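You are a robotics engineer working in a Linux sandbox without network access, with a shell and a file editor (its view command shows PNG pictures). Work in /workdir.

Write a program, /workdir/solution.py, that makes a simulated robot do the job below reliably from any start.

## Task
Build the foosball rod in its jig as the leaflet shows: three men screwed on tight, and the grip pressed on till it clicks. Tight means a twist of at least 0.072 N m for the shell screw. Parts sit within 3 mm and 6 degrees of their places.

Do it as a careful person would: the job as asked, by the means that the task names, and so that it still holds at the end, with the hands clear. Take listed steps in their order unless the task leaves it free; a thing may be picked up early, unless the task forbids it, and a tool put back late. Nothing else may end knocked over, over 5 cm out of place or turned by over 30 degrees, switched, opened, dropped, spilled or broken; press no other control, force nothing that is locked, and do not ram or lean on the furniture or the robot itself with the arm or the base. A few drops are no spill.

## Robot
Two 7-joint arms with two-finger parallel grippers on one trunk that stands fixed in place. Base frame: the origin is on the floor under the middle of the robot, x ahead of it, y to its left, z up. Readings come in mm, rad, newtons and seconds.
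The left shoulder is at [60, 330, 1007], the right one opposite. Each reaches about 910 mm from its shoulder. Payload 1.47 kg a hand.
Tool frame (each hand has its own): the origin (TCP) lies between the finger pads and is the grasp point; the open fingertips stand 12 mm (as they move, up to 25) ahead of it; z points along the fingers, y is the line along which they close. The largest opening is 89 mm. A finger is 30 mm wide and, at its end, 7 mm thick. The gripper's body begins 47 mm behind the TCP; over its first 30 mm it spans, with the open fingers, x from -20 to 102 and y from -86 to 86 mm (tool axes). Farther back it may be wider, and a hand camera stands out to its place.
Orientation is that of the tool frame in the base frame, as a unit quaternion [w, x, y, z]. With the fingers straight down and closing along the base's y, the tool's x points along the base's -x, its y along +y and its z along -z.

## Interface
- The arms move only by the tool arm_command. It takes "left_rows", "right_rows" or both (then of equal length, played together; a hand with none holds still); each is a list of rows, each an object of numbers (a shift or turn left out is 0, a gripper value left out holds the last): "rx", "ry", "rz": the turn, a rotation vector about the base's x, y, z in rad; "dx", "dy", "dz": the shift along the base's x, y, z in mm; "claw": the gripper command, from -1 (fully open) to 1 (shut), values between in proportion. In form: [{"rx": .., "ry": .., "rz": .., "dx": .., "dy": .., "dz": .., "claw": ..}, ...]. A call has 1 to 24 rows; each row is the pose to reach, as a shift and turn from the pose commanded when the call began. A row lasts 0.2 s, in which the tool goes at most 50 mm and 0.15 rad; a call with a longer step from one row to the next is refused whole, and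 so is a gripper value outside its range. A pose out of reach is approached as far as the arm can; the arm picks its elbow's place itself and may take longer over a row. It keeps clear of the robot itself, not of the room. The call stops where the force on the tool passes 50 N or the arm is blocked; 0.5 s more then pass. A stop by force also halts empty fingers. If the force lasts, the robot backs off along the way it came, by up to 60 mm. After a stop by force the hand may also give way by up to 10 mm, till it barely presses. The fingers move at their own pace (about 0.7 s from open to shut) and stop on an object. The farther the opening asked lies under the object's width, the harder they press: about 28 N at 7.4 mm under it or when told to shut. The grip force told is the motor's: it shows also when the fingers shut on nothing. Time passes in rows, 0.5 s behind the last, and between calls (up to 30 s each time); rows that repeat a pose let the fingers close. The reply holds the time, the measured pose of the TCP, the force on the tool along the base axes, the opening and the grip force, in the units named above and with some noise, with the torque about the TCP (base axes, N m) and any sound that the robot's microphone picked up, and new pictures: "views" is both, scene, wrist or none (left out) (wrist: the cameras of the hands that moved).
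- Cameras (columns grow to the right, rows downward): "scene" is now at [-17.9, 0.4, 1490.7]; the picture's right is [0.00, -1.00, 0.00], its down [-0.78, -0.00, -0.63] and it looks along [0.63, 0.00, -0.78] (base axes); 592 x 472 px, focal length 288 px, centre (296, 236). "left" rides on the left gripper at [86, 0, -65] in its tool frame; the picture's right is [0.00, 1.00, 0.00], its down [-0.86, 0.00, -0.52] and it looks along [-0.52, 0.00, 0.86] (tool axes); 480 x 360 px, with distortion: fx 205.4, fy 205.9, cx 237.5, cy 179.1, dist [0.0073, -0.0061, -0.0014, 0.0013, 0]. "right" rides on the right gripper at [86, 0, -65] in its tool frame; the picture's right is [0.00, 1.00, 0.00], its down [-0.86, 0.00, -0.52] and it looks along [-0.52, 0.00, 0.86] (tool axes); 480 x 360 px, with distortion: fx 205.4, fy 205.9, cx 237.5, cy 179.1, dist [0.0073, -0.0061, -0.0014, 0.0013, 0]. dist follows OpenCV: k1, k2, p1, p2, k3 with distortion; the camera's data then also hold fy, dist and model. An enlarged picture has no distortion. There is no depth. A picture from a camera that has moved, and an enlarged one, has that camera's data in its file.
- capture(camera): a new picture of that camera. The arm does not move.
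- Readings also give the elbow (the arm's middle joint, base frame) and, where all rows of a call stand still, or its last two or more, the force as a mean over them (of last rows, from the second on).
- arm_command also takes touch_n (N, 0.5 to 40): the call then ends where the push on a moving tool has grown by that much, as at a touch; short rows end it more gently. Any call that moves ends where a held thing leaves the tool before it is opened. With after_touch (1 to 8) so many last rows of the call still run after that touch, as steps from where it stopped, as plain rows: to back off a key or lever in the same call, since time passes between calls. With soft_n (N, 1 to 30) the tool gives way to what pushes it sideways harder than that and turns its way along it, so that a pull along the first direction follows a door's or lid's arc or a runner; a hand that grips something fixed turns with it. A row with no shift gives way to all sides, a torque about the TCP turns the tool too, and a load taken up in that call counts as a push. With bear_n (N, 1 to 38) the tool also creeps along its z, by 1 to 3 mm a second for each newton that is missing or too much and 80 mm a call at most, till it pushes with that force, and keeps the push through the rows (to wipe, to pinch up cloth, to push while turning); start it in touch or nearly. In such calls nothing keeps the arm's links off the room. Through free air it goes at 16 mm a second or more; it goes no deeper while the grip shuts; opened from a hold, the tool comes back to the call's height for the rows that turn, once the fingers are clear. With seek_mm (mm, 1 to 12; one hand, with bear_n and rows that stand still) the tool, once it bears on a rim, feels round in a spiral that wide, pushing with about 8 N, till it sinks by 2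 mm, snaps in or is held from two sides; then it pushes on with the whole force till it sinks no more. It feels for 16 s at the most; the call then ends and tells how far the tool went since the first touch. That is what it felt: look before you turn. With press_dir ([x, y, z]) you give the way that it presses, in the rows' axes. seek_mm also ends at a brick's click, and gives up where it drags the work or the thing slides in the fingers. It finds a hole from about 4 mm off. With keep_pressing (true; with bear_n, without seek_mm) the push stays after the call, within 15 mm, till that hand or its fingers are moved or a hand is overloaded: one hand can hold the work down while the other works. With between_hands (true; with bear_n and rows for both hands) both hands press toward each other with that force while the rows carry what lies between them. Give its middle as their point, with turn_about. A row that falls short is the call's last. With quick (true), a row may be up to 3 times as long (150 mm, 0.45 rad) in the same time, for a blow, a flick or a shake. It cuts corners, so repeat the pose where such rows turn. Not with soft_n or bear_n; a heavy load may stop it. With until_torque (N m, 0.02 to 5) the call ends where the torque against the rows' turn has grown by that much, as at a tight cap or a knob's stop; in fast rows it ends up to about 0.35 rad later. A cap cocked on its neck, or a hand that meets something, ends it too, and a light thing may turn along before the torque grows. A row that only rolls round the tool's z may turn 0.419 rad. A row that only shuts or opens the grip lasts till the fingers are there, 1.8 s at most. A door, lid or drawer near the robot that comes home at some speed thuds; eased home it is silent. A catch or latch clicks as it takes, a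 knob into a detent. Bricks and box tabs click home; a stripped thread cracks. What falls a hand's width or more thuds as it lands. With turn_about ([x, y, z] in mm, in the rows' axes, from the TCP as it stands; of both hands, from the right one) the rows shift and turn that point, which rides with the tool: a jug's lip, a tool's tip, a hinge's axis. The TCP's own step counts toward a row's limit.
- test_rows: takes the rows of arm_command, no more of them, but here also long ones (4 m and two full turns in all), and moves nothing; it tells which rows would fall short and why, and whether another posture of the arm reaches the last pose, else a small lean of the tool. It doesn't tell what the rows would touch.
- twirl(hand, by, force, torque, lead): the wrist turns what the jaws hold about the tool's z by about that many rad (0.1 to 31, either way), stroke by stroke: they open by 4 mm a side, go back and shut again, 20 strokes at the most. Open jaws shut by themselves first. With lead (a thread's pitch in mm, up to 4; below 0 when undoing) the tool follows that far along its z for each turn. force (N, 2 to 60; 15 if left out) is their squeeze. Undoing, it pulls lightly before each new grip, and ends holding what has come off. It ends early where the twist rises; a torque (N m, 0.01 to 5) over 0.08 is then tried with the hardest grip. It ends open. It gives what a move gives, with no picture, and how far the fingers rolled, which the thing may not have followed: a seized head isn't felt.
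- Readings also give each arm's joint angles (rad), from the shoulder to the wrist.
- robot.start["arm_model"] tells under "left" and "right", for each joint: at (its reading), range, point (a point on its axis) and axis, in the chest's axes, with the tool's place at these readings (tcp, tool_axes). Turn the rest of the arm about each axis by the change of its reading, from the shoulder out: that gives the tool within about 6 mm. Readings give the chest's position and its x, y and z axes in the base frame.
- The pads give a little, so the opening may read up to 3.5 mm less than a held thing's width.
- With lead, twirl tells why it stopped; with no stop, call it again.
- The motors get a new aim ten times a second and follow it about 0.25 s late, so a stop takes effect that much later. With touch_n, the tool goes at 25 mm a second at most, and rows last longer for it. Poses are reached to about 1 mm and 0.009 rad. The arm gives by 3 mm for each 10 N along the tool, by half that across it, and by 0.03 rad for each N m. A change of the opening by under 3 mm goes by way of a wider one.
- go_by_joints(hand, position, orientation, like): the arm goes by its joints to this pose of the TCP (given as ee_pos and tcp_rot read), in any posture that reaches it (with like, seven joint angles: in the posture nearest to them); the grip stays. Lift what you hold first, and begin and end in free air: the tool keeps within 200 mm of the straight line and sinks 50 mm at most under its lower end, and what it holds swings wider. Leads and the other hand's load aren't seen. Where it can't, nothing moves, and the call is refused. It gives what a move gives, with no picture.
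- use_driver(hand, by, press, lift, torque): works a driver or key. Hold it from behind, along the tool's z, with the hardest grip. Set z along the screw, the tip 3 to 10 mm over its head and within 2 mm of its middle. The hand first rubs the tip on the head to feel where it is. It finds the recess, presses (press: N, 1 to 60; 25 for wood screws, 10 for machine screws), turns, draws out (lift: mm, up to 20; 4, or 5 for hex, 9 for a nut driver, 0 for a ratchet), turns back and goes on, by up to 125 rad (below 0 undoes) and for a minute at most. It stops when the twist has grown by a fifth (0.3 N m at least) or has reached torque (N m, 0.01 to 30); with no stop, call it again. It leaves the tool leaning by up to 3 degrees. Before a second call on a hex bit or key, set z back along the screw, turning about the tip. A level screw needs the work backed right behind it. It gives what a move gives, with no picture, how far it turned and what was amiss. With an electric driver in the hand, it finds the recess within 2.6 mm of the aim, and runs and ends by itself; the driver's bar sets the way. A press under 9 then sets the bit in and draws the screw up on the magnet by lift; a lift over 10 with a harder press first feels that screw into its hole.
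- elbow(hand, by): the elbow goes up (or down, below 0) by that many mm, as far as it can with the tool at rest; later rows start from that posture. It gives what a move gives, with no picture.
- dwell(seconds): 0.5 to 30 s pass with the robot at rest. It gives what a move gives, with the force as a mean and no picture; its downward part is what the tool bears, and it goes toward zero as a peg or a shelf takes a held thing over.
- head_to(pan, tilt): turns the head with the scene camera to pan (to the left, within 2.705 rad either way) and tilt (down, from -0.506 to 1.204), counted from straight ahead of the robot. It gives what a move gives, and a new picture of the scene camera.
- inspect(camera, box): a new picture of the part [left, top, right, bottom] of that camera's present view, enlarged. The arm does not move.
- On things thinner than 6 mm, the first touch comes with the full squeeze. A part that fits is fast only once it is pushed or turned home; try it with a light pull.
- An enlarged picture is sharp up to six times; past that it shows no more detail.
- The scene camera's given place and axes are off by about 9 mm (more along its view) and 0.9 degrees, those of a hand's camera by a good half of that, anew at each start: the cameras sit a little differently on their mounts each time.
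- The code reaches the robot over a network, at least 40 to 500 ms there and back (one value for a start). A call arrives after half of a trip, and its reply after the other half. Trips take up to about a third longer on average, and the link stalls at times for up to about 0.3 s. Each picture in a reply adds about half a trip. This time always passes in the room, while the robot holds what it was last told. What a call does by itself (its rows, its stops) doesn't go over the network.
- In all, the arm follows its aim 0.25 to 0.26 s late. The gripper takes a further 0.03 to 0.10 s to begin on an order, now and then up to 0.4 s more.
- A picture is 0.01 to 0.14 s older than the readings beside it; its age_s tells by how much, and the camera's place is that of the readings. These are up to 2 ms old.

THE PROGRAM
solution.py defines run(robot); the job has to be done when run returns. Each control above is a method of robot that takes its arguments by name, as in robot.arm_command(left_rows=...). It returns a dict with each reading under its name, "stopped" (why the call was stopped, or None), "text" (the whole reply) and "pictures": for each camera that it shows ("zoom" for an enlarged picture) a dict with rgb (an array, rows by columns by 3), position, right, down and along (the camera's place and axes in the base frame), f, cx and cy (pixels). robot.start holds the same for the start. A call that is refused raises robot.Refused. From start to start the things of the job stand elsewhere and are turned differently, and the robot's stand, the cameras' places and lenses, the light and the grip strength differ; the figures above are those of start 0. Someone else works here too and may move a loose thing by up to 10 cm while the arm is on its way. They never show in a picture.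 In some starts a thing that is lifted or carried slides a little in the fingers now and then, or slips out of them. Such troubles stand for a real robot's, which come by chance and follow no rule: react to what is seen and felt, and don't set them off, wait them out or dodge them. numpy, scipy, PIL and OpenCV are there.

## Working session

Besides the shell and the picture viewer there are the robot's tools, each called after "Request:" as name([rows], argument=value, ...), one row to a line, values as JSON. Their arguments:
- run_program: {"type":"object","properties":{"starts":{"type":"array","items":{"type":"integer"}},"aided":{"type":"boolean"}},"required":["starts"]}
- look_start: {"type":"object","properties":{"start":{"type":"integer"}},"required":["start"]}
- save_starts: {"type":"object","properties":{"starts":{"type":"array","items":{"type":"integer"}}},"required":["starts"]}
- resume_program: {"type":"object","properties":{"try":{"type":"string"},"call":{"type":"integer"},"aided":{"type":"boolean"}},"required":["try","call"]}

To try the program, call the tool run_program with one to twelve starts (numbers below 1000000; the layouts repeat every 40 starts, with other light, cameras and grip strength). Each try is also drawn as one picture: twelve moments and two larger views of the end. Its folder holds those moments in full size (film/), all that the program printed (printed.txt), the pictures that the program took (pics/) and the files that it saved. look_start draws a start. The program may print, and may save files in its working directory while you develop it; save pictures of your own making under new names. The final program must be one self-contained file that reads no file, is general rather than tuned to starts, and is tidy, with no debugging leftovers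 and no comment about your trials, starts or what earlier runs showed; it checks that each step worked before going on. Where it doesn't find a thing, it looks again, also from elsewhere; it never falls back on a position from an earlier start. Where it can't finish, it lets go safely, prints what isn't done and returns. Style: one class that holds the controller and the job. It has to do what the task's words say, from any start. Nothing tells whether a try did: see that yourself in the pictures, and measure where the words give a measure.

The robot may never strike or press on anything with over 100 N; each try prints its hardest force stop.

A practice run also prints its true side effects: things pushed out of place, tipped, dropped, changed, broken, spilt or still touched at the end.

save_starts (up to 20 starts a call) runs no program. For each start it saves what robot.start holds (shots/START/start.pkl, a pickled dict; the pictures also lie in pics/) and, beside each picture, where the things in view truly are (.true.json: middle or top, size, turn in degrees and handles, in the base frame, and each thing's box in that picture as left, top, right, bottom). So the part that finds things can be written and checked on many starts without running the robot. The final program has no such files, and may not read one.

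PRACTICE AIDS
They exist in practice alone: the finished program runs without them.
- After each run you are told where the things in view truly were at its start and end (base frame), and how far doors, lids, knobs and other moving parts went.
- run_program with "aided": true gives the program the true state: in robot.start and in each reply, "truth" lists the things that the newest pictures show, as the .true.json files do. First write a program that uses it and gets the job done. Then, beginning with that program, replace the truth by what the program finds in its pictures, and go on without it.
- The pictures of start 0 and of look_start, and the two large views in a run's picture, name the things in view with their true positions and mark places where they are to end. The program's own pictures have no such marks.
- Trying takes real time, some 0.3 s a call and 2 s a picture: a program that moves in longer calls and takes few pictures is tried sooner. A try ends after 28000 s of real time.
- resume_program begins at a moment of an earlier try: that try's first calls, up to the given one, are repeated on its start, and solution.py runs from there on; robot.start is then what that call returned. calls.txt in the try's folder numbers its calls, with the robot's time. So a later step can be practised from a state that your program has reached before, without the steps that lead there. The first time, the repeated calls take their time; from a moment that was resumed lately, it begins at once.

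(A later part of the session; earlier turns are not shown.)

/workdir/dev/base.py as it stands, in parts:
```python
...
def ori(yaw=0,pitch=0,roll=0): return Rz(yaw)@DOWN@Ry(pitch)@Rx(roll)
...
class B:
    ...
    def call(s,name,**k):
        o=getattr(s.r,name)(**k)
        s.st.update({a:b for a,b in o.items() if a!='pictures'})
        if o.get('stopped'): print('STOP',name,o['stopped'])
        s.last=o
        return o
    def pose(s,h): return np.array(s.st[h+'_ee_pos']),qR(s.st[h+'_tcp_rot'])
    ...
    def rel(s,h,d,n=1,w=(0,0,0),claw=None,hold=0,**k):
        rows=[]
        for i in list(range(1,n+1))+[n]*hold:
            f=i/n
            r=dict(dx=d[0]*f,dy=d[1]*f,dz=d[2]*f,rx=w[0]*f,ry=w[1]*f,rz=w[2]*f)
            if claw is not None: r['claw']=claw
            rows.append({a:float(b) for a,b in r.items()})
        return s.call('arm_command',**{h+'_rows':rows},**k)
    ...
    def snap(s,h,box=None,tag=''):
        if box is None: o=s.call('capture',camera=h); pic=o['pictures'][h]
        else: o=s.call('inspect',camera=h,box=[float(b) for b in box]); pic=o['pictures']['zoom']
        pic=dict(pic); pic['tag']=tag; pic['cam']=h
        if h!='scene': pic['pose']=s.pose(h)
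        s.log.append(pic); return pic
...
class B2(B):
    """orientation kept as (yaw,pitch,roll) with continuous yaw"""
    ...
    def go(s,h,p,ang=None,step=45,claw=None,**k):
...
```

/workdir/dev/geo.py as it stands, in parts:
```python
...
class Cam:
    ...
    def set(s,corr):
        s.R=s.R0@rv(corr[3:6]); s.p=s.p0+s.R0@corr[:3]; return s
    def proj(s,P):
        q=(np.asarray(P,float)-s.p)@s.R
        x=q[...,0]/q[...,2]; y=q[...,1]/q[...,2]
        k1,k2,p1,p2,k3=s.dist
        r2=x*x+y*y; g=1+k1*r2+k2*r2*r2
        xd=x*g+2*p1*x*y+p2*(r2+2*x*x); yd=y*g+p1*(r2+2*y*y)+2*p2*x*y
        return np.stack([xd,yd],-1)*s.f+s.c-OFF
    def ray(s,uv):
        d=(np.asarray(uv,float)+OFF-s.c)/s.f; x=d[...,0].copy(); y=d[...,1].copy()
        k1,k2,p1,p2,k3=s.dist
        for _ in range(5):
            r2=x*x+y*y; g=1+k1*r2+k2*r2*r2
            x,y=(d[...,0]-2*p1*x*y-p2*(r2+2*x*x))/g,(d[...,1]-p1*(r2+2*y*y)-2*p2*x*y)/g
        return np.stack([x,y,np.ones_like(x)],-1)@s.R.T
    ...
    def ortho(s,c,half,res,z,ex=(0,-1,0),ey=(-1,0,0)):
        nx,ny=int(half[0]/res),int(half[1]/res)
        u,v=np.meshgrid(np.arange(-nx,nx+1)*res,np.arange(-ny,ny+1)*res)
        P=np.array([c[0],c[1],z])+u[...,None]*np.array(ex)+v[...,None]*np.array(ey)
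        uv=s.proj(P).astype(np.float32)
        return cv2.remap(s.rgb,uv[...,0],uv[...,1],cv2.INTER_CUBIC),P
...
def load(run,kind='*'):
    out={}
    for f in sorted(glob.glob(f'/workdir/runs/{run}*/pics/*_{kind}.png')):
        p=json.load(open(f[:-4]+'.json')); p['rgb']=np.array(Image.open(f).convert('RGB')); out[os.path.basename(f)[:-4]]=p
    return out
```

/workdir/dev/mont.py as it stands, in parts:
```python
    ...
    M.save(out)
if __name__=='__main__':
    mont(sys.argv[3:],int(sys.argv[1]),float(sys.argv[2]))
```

View /workdir/dev/m.png

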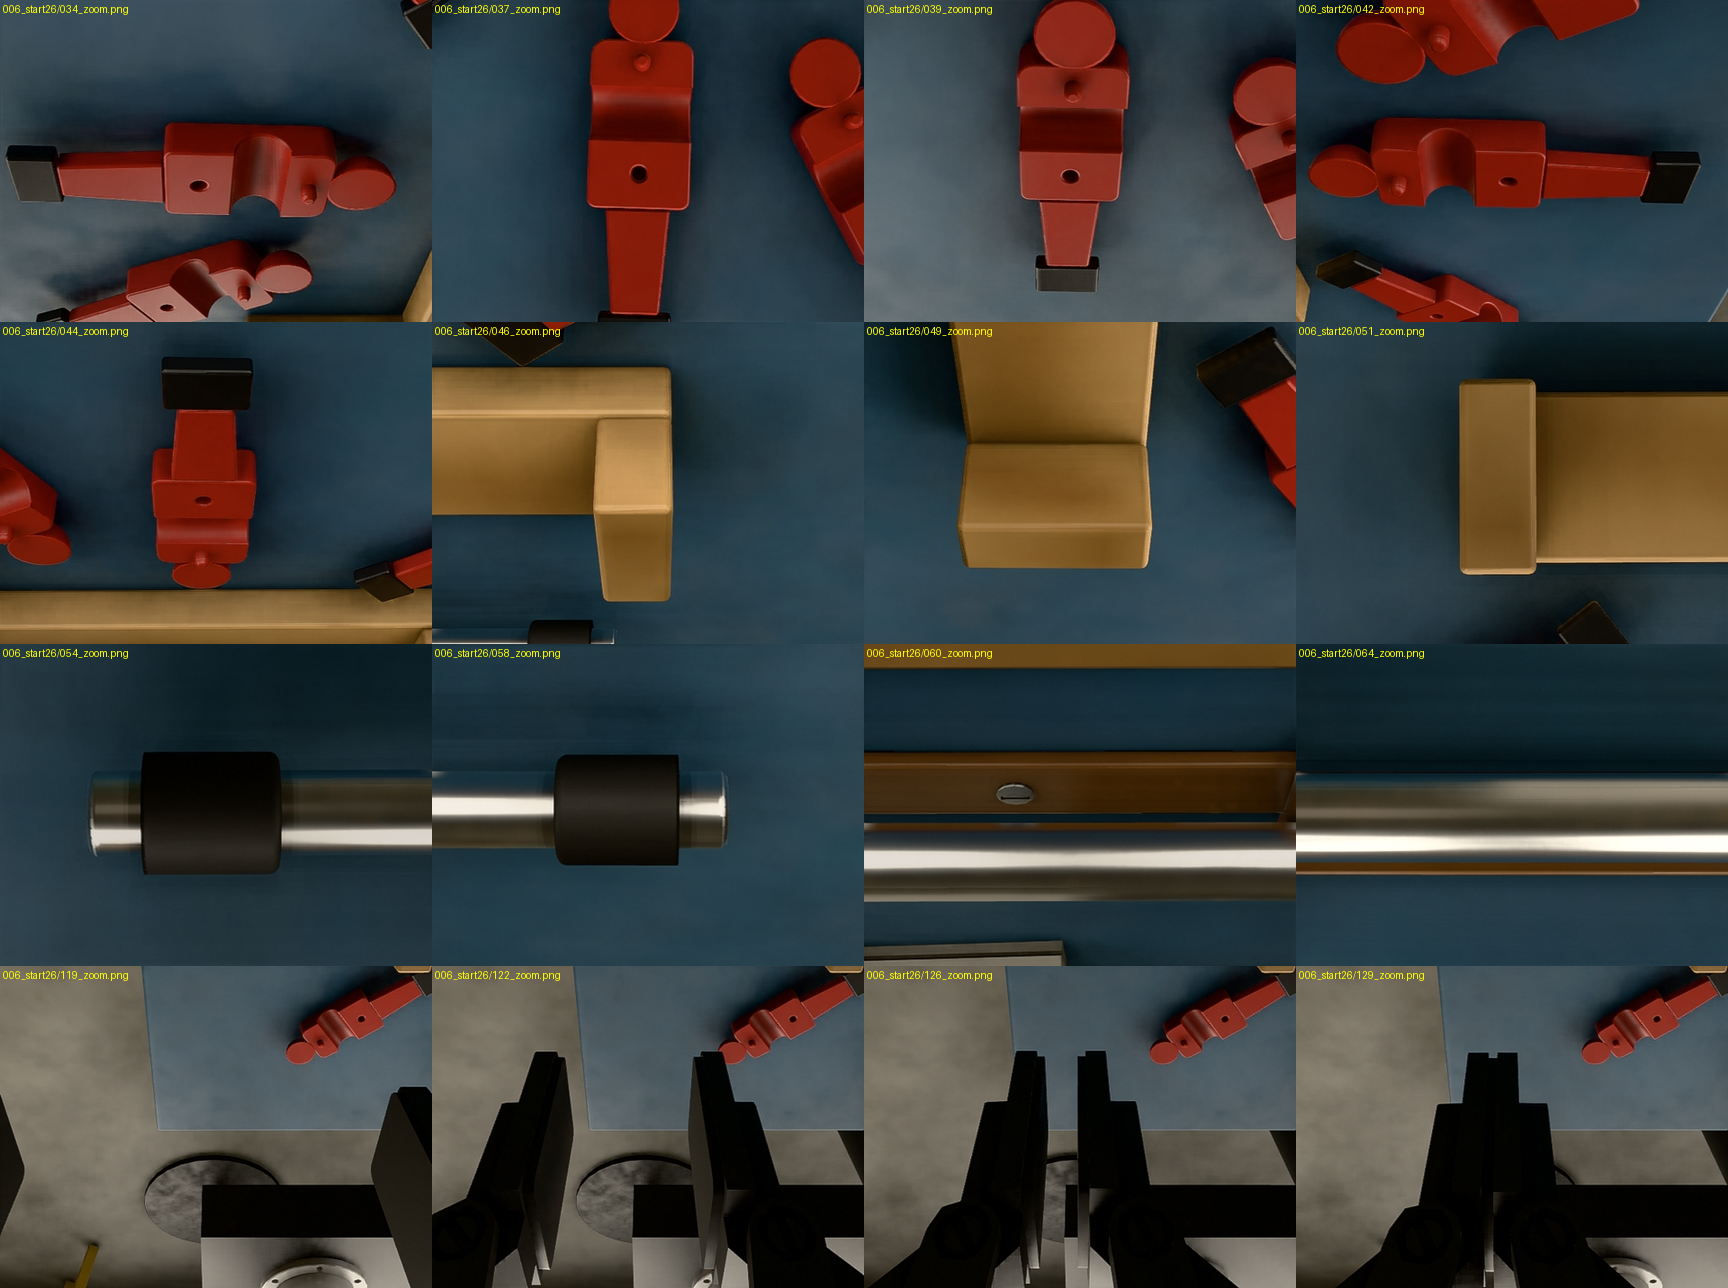

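```bash
cd /workdir/dev; cat > a3.py <<'E'
from geo import *
import geo,sys
def find_label(cam,c,z,win=14,res=0.15):
    im,P=cam.ortho(c,(13+win,6+win),res,z)
    uv=cam.proj(np.array([[c[0]+a,c[1]+b,z] for a in (-7,7) for b in (-14,14)]))
    h,w=cam.rgb.shape[:2]
    if uv.min()<0 or uv[:,0].max()>w or uv[:,1].max()>h: return None
    f=im.astype(np.float32)
    g=f[...,2]-0.55*f[...,0]
    g=f.min(2)
    W,H=int(26/res),int(11/res); k=int(1.5/res)
    t=np.zeros((H+2*k,W+2*k),np.float32); t[k:-k,k:-k]=1; t[2*k:-2*k,3*k:-3*k]=0.6
    m=cv2.matchTemplate(g,t,cv2.TM_CCOEFF_NORMED); _,s,_,(x,y)=cv2.minMaxLoc(m)
    if s<0.6: return None
    x+=k;y+=k
    def edge(prof,i,sg):
        d=sg*np.gradient(cv2.GaussianBlur(prof[None],(0,0),1.5)[0]); a=max(i-7,1); k=a+np.argmax(d[a:i+8])
        if k>=len(d)-1: return k
        return k+0.5*(d[k-1]-d[k+1])/(d[k-1]-2*d[k]+d[k+1])
    px=g[y+8:y+H-8].mean(0); py=np.r_[g[:,x+4:x+20].T,g[:,x+W-20:x+W-4].T].mean(0)
    x0,x1=edge(px,x,1),edge(px,x+W,-1); y0,y1=edge(py,y,1),edge(py,y+H,-1)
    Q=P[0,0]+np.array([-(y0*res+5.5),-(x0+x1)/2*res,0])
    return cam.proj(Q),s,(x1-x0)*res,(y1-y0)*res
def calib(L,X,verbose=True):
  corr=np.zeros(6); X=np.array(X,float)
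  for it in range(3):
    obs=[]
    for i,p in enumerate(L):
        cam=Cam(p,corr)
        for j in range(3):
            r=find_label(cam,X[j],X[j,2],14 if it==0 else 5)
            if r: obs.append((i,j,r[0],r[1:]))
    cams=[Cam(p) for p in L]
    wt=np.repeat([1 if L[o[0]]['f']>300 else 0.3 for o in obs],2)
    def f(x):
        out=[]
        for i,j,uv,_ in obs:
            c=cams[i].set(x[:6]); Xj=x[6:15].reshape(3,3)[j]
            out.append((c.proj(Xj)-uv)/c.f*np.linalg.norm(Xj-c.p))
        return np.concatenate(out)*wt
    r=least_squares(f,np.r_[corr,X.ravel()],loss='soft_l1',f_scale=0.1,x_scale=[1]*3+[.005]*3+[1]*9)
    corr=r.x[:6];X=r.x[6:15].reshape(3,3)
  print(len(obs),corr.round(4),X.round(2),r.fun.std())
  if verbose:
    for o,e in zip(obs,(r.fun/wt).reshape(-1,2)): print(o[0],o[1],round(L[o[0]]['f']),np.round(o[3],2),e.round(2))
  return corr
if __name__=='__main__':
  np.set_printoptions(suppress=True)
  X=[[456.5,59.5,758],[456.5,-129,758],[456.5,-317.5,758]]
  D=load('005'); L=[v for k,v in D.items() if int(k[:3])>0 and 'left' not in k][:16]
  c1=calib(L,X)
  D=load('006'); L=[v for k,v in D.items() if int(k[:3])>0 and 'right' not in k][:16]
  c2=calib(L,X)
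  pickle.dump({'right':c1,'left':c2},open('cal26.pkl','wb'))
E
python3 a3.py
```

```text
24 [-3.4781  1.4309 -0.9266 -0.0011  0.0078  0.0008] [[ 455.71   59.35  758.25]
 [ 455.83 -130.51  758.08]
 [ 455.92 -320.98  757.69]] 0.09978013871843013
0 0 205 [ 0.77 26.55 11.32] [-0.23 -0.05]
0 1 205 [ 0.73 27.14 10.76] [-0.17  0.14]
0 2 205 [ 0.77 26.66 11.22] [-0.07  0.04]
1 1 1230 [ 0.69 26.11 11.05] [0.08 0.18]
2 0 205 [ 0.71 26.57 10.91] [-0.05 -0.01]
2 1 205 [ 0.71 26.54 11.97] [-0.28 -0.66]
3 1 1228 [ 0.71 26.07 11.09] [-0.01  0.02]
4 1 205 [ 0.73 26.28 11.06] [-0.26 -0.22]
5 1 1230 [ 0.68 26.05 11.09] [ 0.01 -0.04]
6 0 205 [ 0.76 26.51 11.02] [ 0.1  -0.02]
6 1 205 [ 0.72 26.36 10.92] [-0.2  0.2]
6 2 205 [ 0.75 26.41 11.39] [-0.55  0.05]
8 0 205 [ 0.76 26.54 10.98] [-0.44  0.61]
8 2 205 [ 0.74 26.29 10.92] [-0.07 -0.25]
10 0 205 [ 0.66 27.04 11.39] [-0.09 -0.13]
10 1 205 [ 0.67 25.88 12.96] [0.12 0.18]
10 2 205 [ 0.75 27.8  12.82] [0.58 0.4 ]
11 1 1230 [ 0.69 26.1  11.06] [ 0.   -0.05]
12 0 205 [ 0.68 26.42 11.4 ] [ 0.01 -0.36]
12 1 205 [ 0.67 27.25 11.38] [-0.35 -1.43]
12 2 205 [ 0.66 25.98 11.22] [ 0.   -0.38]
13 1 1228 [ 0.7  26.13 11.11] [0.04 0.08]
14 1 205 [ 0.73 26.68 10.96] [ 0.29 -0.13]
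15 1 1230 [ 0.67 26.02 11.06] [ 0.04 -0.03]
19 [ 3.4114 -0.103   2.905   0.0078 -0.0005  0.0023] [[ 456.04   59.79  757.63]
 [ 456.05 -129.73  757.63]
 [ 468.74  581.74 2047.67]] 0.09661190654213932
0 0 205 [ 0.75 26.35 11.05] [ 0.25 -0.23]
0 1 205 [ 0.71 26.07 10.83] [ 0.14 -0.17]
1 0 1230 [ 0.67 25.98 11.  ] [0.32 0.09]
2 0 205 [ 0.65 26.02 11.16] [-0.33 -0.17]
3 0 1230 [ 0.69 25.95 11.02] [-0.26  0.04]
4 0 205 [ 0.7  25.92 11.1 ] [0.07 0.  ]
5 0 1230 [ 0.66 25.89 11.03] [0.02 0.  ]
6 0 205 [ 0.72 26.27 10.95] [ 0.1  -0.44]
6 1 205 [ 0.68 26.18 11.19] [ 0.07 -0.78]
8 0 205 [ 0.7  26.19 11.1 ] [0.15 0.34]
8 1 205 [ 0.67 26.07 10.41] [ 0.29 -0.17]
10 0 205 [ 0.7  26.16 11.16] [-0.11  0.04]
11 0 1232 [ 0.65 26.03 11.01] [-0.08  0.  ]
12 0 205 [ 0.69 26.73 12.05] [ 0.15 -0.2 ]
12 1 205 [ 0.61 26.47 13.28] [-0.22  0.24]
13 0 1228 [ 0.67 26.02 11.  ] [ 0.05 -0.01]
14 0 205 [ 0.67 26.08 10.82] [-0.1  -0.01]
14 1 205 [ 0.68 26.25 12.73] [-0.46  0.03]
15 0 1230 [ 0.64 25.92 11.  ] [-0.03  0.01]
```

```bash
cd /workdir/dev; cat >> geo.py <<'E'
def grid(im,res,step=5,col=(0,255,0)):
    im=im.copy(); h,w=im.shape[:2]; cy,cx=h//2,w//2; ov=im.copy()
    for k in range(-60,61):
        x=int(round(cx+k*step/res)); y=int(round(cy+k*step/res))
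        if 0<=x<w:
            cv2.line(ov,(x,0),(x,h),col,1)
            if k%2==0: cv2.putText(im,str(k*step),(x+1,10),0,0.35,(255,255,0)); cv2.putText(ov,str(k*step),(x+1,10),0,0.35,(255,255,0))
        if 0<=y<h:
            cv2.line(ov,(0,y),(w,y),col,1)
            if k%2==0: cv2.putText(im,str(-k*step),(1,y-1),0,0.35,(255,255,0)); cv2.putText(ov,str(-k*step),(1,y-1),0,0.35,(255,255,0))
    return cv2.addWeighted(im,0.7,ov,0.3,0)
def tri(obs):
    A=np.zeros((3,3));b=np.zeros(3)
    for cam,uv in obs:
        d=cam.ray(np.array(uv,float)); d/=np.linalg.norm(d); M=np.eye(3)-np.outer(d,d); A+=M; b+=M@cam.p
    X=np.linalg.solve(A,b); return X,[np.round(c.proj(X)-uv,1) for c,uv in obs]
def save(ims,cols=1,f='/workdir/dev/m.png'):
    h=max(i.shape[0] for i in ims); w=max(i.shape[1] for i in ims); rows=(len(ims)+cols-1)//cols
    M=np.zeros((h*rows,w*cols,3),np.uint8)
    for k,i in enumerate(ims):
        if i.ndim==2: i=np.dstack([i]*3)
        M[k//cols*h:k//cols*h+i.shape[0],k%cols*w:k%cols*w+i.shape[1]]=i
    Image.fromarray(M).save(f)
np.set_printoptions(suppress=True,precision=2,linewidth=200)
E
cat > a4.py <<'E'
from geo import *
C=pickle.load(open('cal26.pkl','rb'))
R={k[:3]:Cam(v,C['right']) for k,v in load('005','zoom').items()}
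Lf={k[:3]:Cam(v,C['left']) for k,v in load('006','zoom').items()}
if __name__=='__main__':
    ims=[]
    for k,z in (('036',763),('034',758),('039',758),('041',758),('034',763),('039',763)):
        ims.append(grid(R[k].ortho([540,-130],(28,38),0.11,z)[0],0.11))
    save(ims,3)
E
python3 a4.py
```

```text
(no output)
```

View /workdir/dev/m.png

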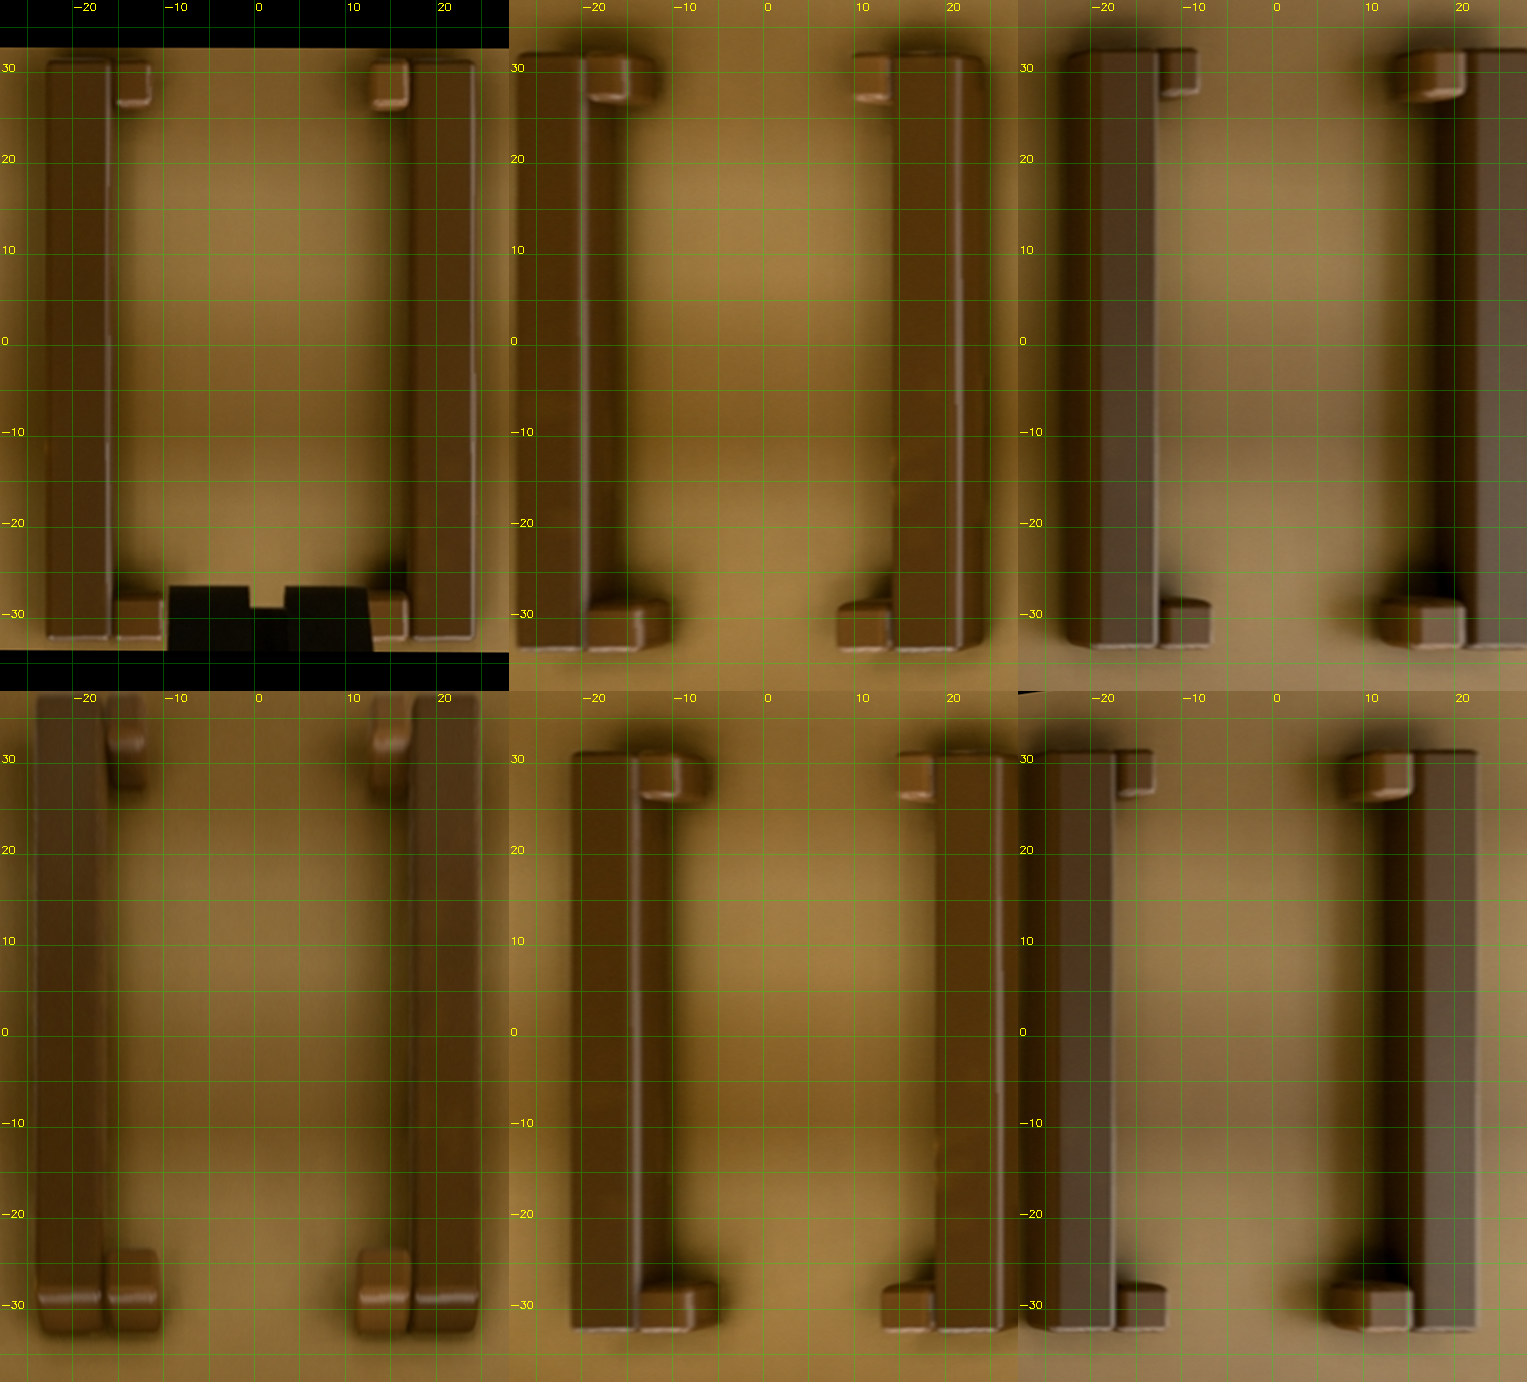

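```bash
cd /workdir/dev; cat > a5.py <<'E'
from a4 import *
def o(cam,c,yaw,z,half=(22,66),res=0.14):
    a=np.radians(yaw); ey=np.array([np.sin(a),-np.cos(a),0]); ex=np.array([np.cos(a),np.sin(a),0])
    return grid(cam.ortho(c,half,res,z,ex,ey)[0],res)
ims=[o(R[k],[405,-438],-92,z) for k,z in (('060',753),('057',753),('065',753),('057',740),('065',740))]
save(ims,5,'m1.png')
ims=[o(Lf[k],[431,232],-92,z) for k,z in (('037',753),('034',753),('042',753),('039',753),('044',753))]
save(ims,5)
E
python3 a5.py
```

```text
(no output)
```

View /workdir/dev/m1.png

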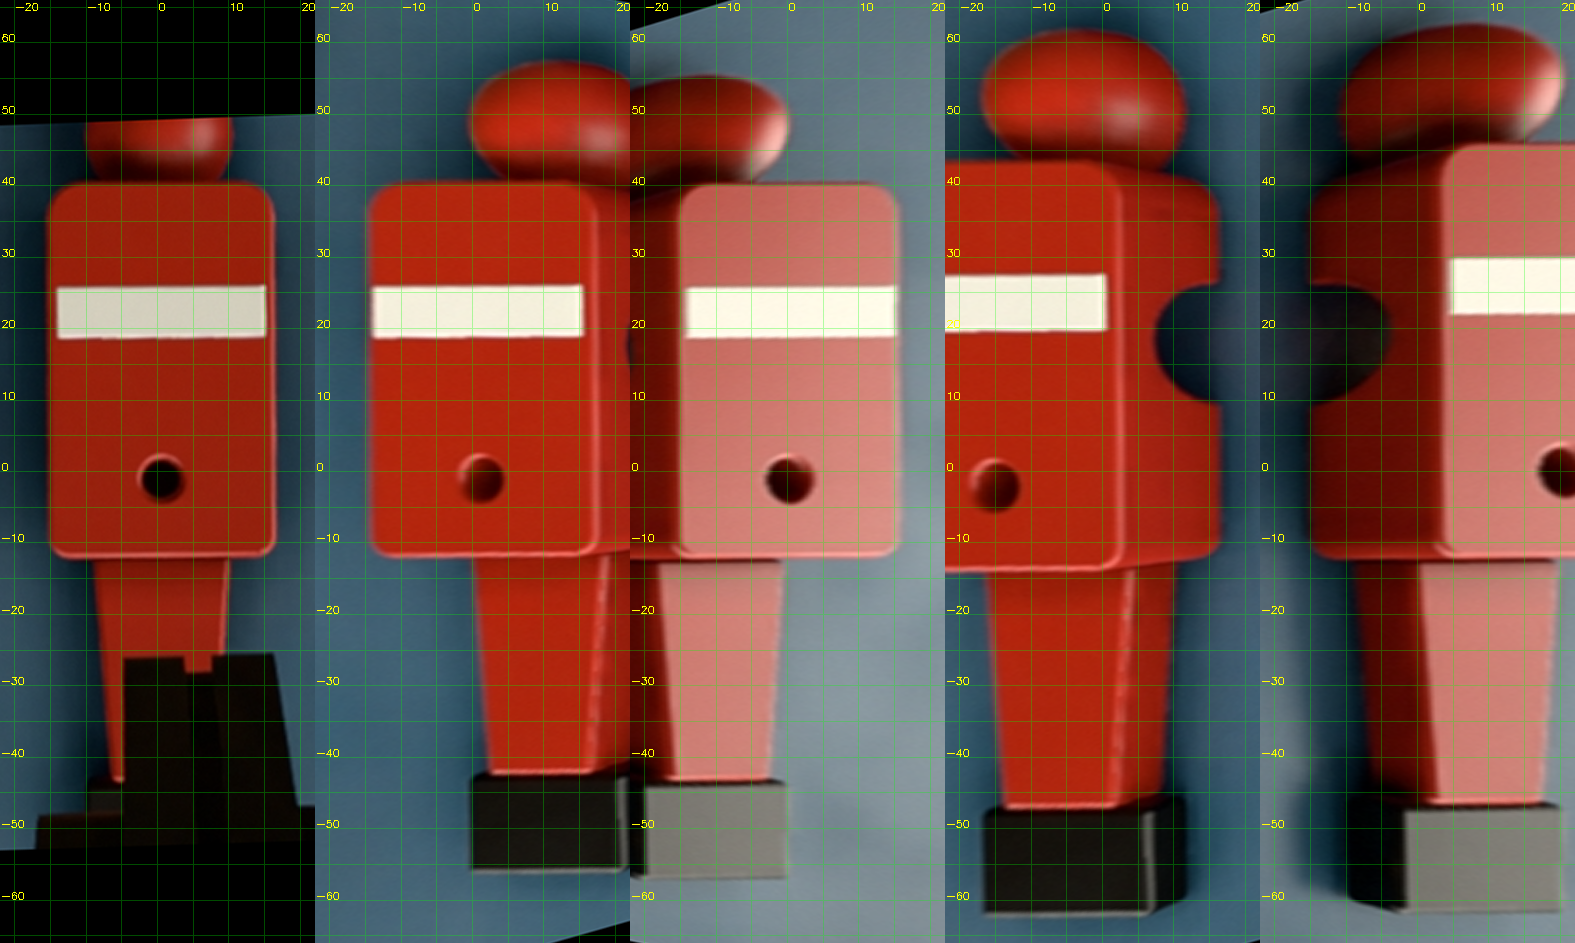

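View /workdir/dev/m.png

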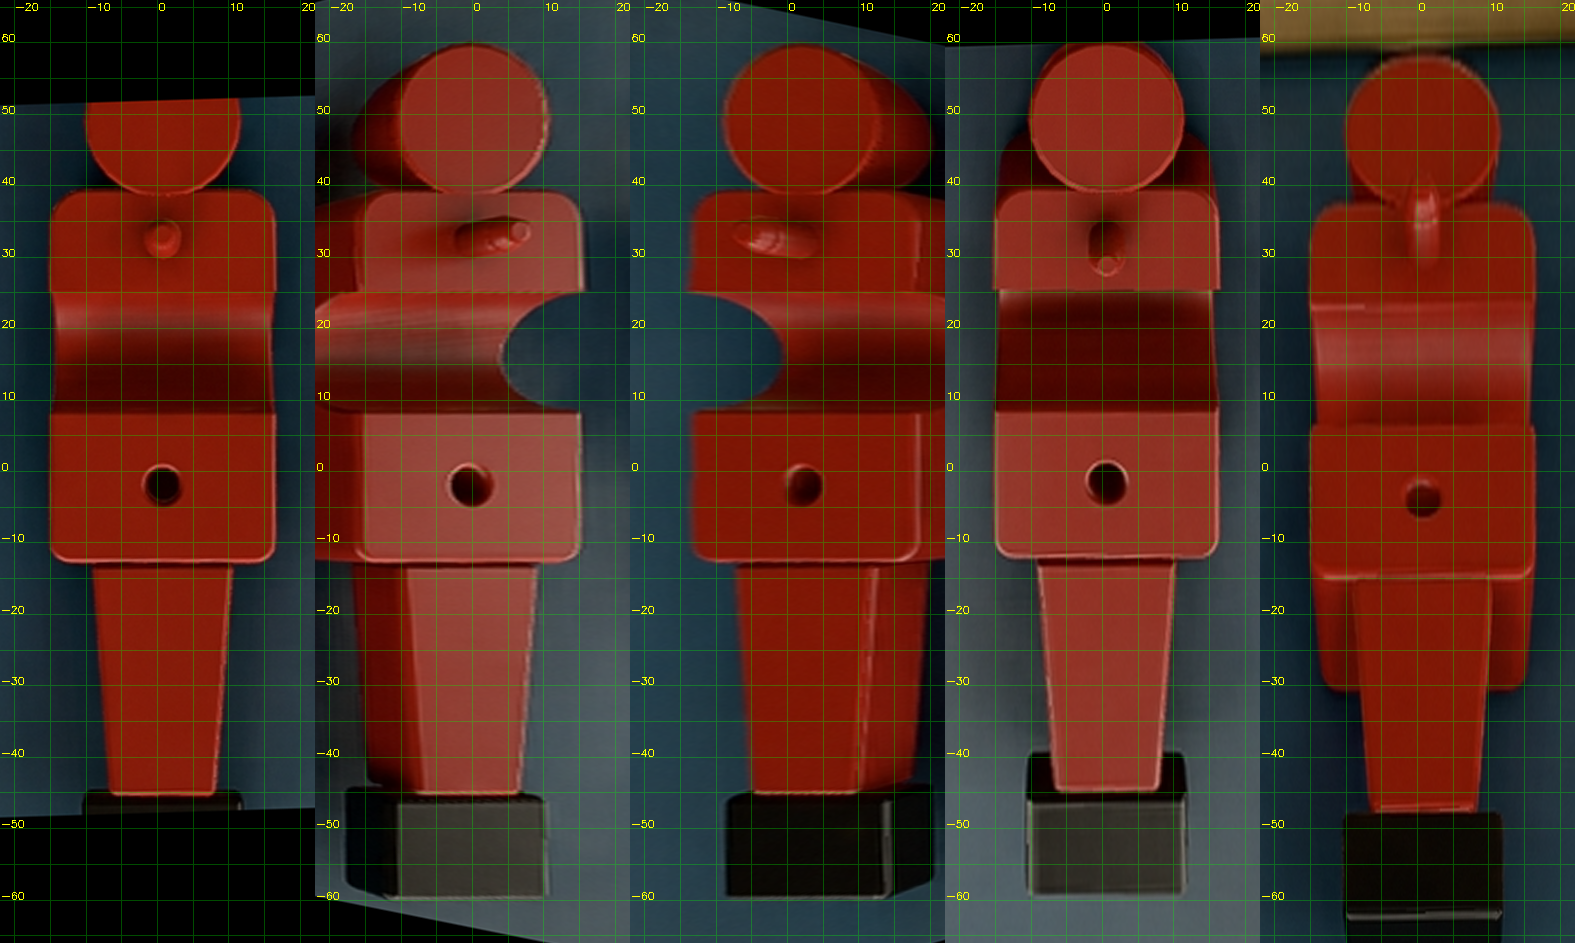

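```bash
cd /workdir; cat > dev/e3.py <<'E'
import sys
def run(robot):
    sys.stdout=open('log.txt','w')
    b=B2(robot)
    b.go('right',[380,-450,1000],(-90,0))
    h='left'
    for T,ang in (([540,60,830],(180,0)),([689,20,830],(180,0)),([430,400,830],(100,0))):
        b.go(h,np.array(T)+[0,0,40],ang); b.go(h,T,ang)
        def err(t,T):
            p,R=b.pose(h); e=np.array(T)-p; w=Rot.from_matrix(ori(*ang)@R.T).as_rotvec()
            print(t,'%.1f'%b.st['time'],e.round(2),(w*1000).round(0),b.st[h+'_joint angles']); return e,w
        e,w=err('arr',T)
        b.call('dwell',seconds=1); e,w=err('dwell',T)
        for i in range(5):
            b.rel(h,e,1,w); e,w=err('corr',T)
        T=np.array(T,float)
        for i in range(4):
            T=T+[0,0,-2]; b.rel(h,[0,0,-2],2); e,w=err('down',T)
        for i in range(3):
            b.rel(h,e,1,w); e,w=err('corr',T)
        for d in ([.3,0,0],[.3,0,0],[.3,0,0],[-.3,0,0],[-.3,0,0],[-.3,0,0],[0,.3,0],[0,.3,0],[0,.3,0],[0,-.3,0],[0,-.3,0],[0,-.3,0]):
            b.rel(h,d,1); e,w=err(str(d),T)
    print(b.last['text'])
    b.go(h,[380,450,1000],(90,0))
    b.snap('scene')
    for box in ([150,150,300,270],[280,150,430,270]): b.snap('scene',box)
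    sys.stdout.close(); sys.stdout=sys.__stdout__
E
cat dev/base.py dev/e3.py > solution.py; cd dev; cat > a6.py <<'E'
from a4 import *
print('stop')
ims=[grid(Lf['051'].ortho([543,330],(40,40),0.16,788)[0],0.16),grid(Lf['046'].ortho([543,330],(40,40),0.16,788)[0],0.16),grid(Lf['049'].ortho([543,330],(40,40),0.16,758)[0],0.16),
grid(Lf['054'].ortho([664,300],(40,40),0.16,760)[0],0.16),grid(Lf['058'].ortho([664,300],(40,40),0.16,760)[0],0.16),grid(R['080'].ortho([664,-580],(40,40),0.16,760)[0],0.16)]
save(ims,3)
E
python3 a6.py
```

```text
stop
```

View /workdir/dev/m.png

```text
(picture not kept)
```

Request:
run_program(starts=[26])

```text
start 26: the program ran to its end; ended at 83 s after 87 calls; force stops 0; side effects: none; picture: runs/007_start26/film.png
truly, at the start (base frame, mm): foosball man back shell middle [416.0, 150.0, 749.0], turned -63.0 degrees; foosball man front shell middle [405.0, -438.0, 746.0], turned -92.0 degrees; foosball man back shell middle [431.0, 232.0, 749.0], turned -92.0 degrees; foosball man front shell middle [537.0, -504.0, 746.0], turned 1.0 degrees; foosball man back shell middle [460.0, 343.0, 749.0], turned 38.0 degrees; foosball man front shell middle [500.0, -664.0, 746.0], turned -79.0 degrees; spare foosball rod middle [664.0, -130.0, 760.0], turned 180.0 degrees; shell screw middle [368.0, 85.0, 753.0], turned 30.0 degrees; shell screw middle [376.0, -13.0, 753.0], turned 175.0 degrees; shell screw middle [717.0, -125.0, 753.0], turned 20.0 degrees; rod grip middle [608.0, -533.0, 756.0], turned -17.0 degrees; cross screwdriver middle [390.0, -204.0, 755.0], turned 99.0 degrees
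truly, at the end (base frame, mm): foosball man back shell middle [416.0, 150.0, 749.0], turned -63.0 degrees; foosball man front shell middle [405.0, -438.0, 746.0], turned -92.0 degrees; foosball man back shell middle [431.0, 232.0, 749.0], turned -92.0 degrees; foosball man front shell middle [537.0, -504.0, 746.0], turned 1.0 degrees; foosball man back shell middle [460.0, 343.0, 749.0], turned 38.0 degrees; foosball man front shell middle [500.0, -664.0, 746.0], turned -79.0 degrees; spare foosball rod middle [664.0, -130.0, 760.0], turned 180.0 degrees; shell screw middle [368.0, 85.0, 753.0], turned 30.0 degrees; shell screw middle [376.0, -13.0, 753.0], turned 175.0 degrees; shell screw middle [717.0, -125.0, 753.0], turned 20.0 degrees; rod grip middle [608.0, -533.0, 756.0], turned -17.0 degrees; cross screwdriver middle [390.0, -204.0, 755.0], turned 99.0 degrees
```

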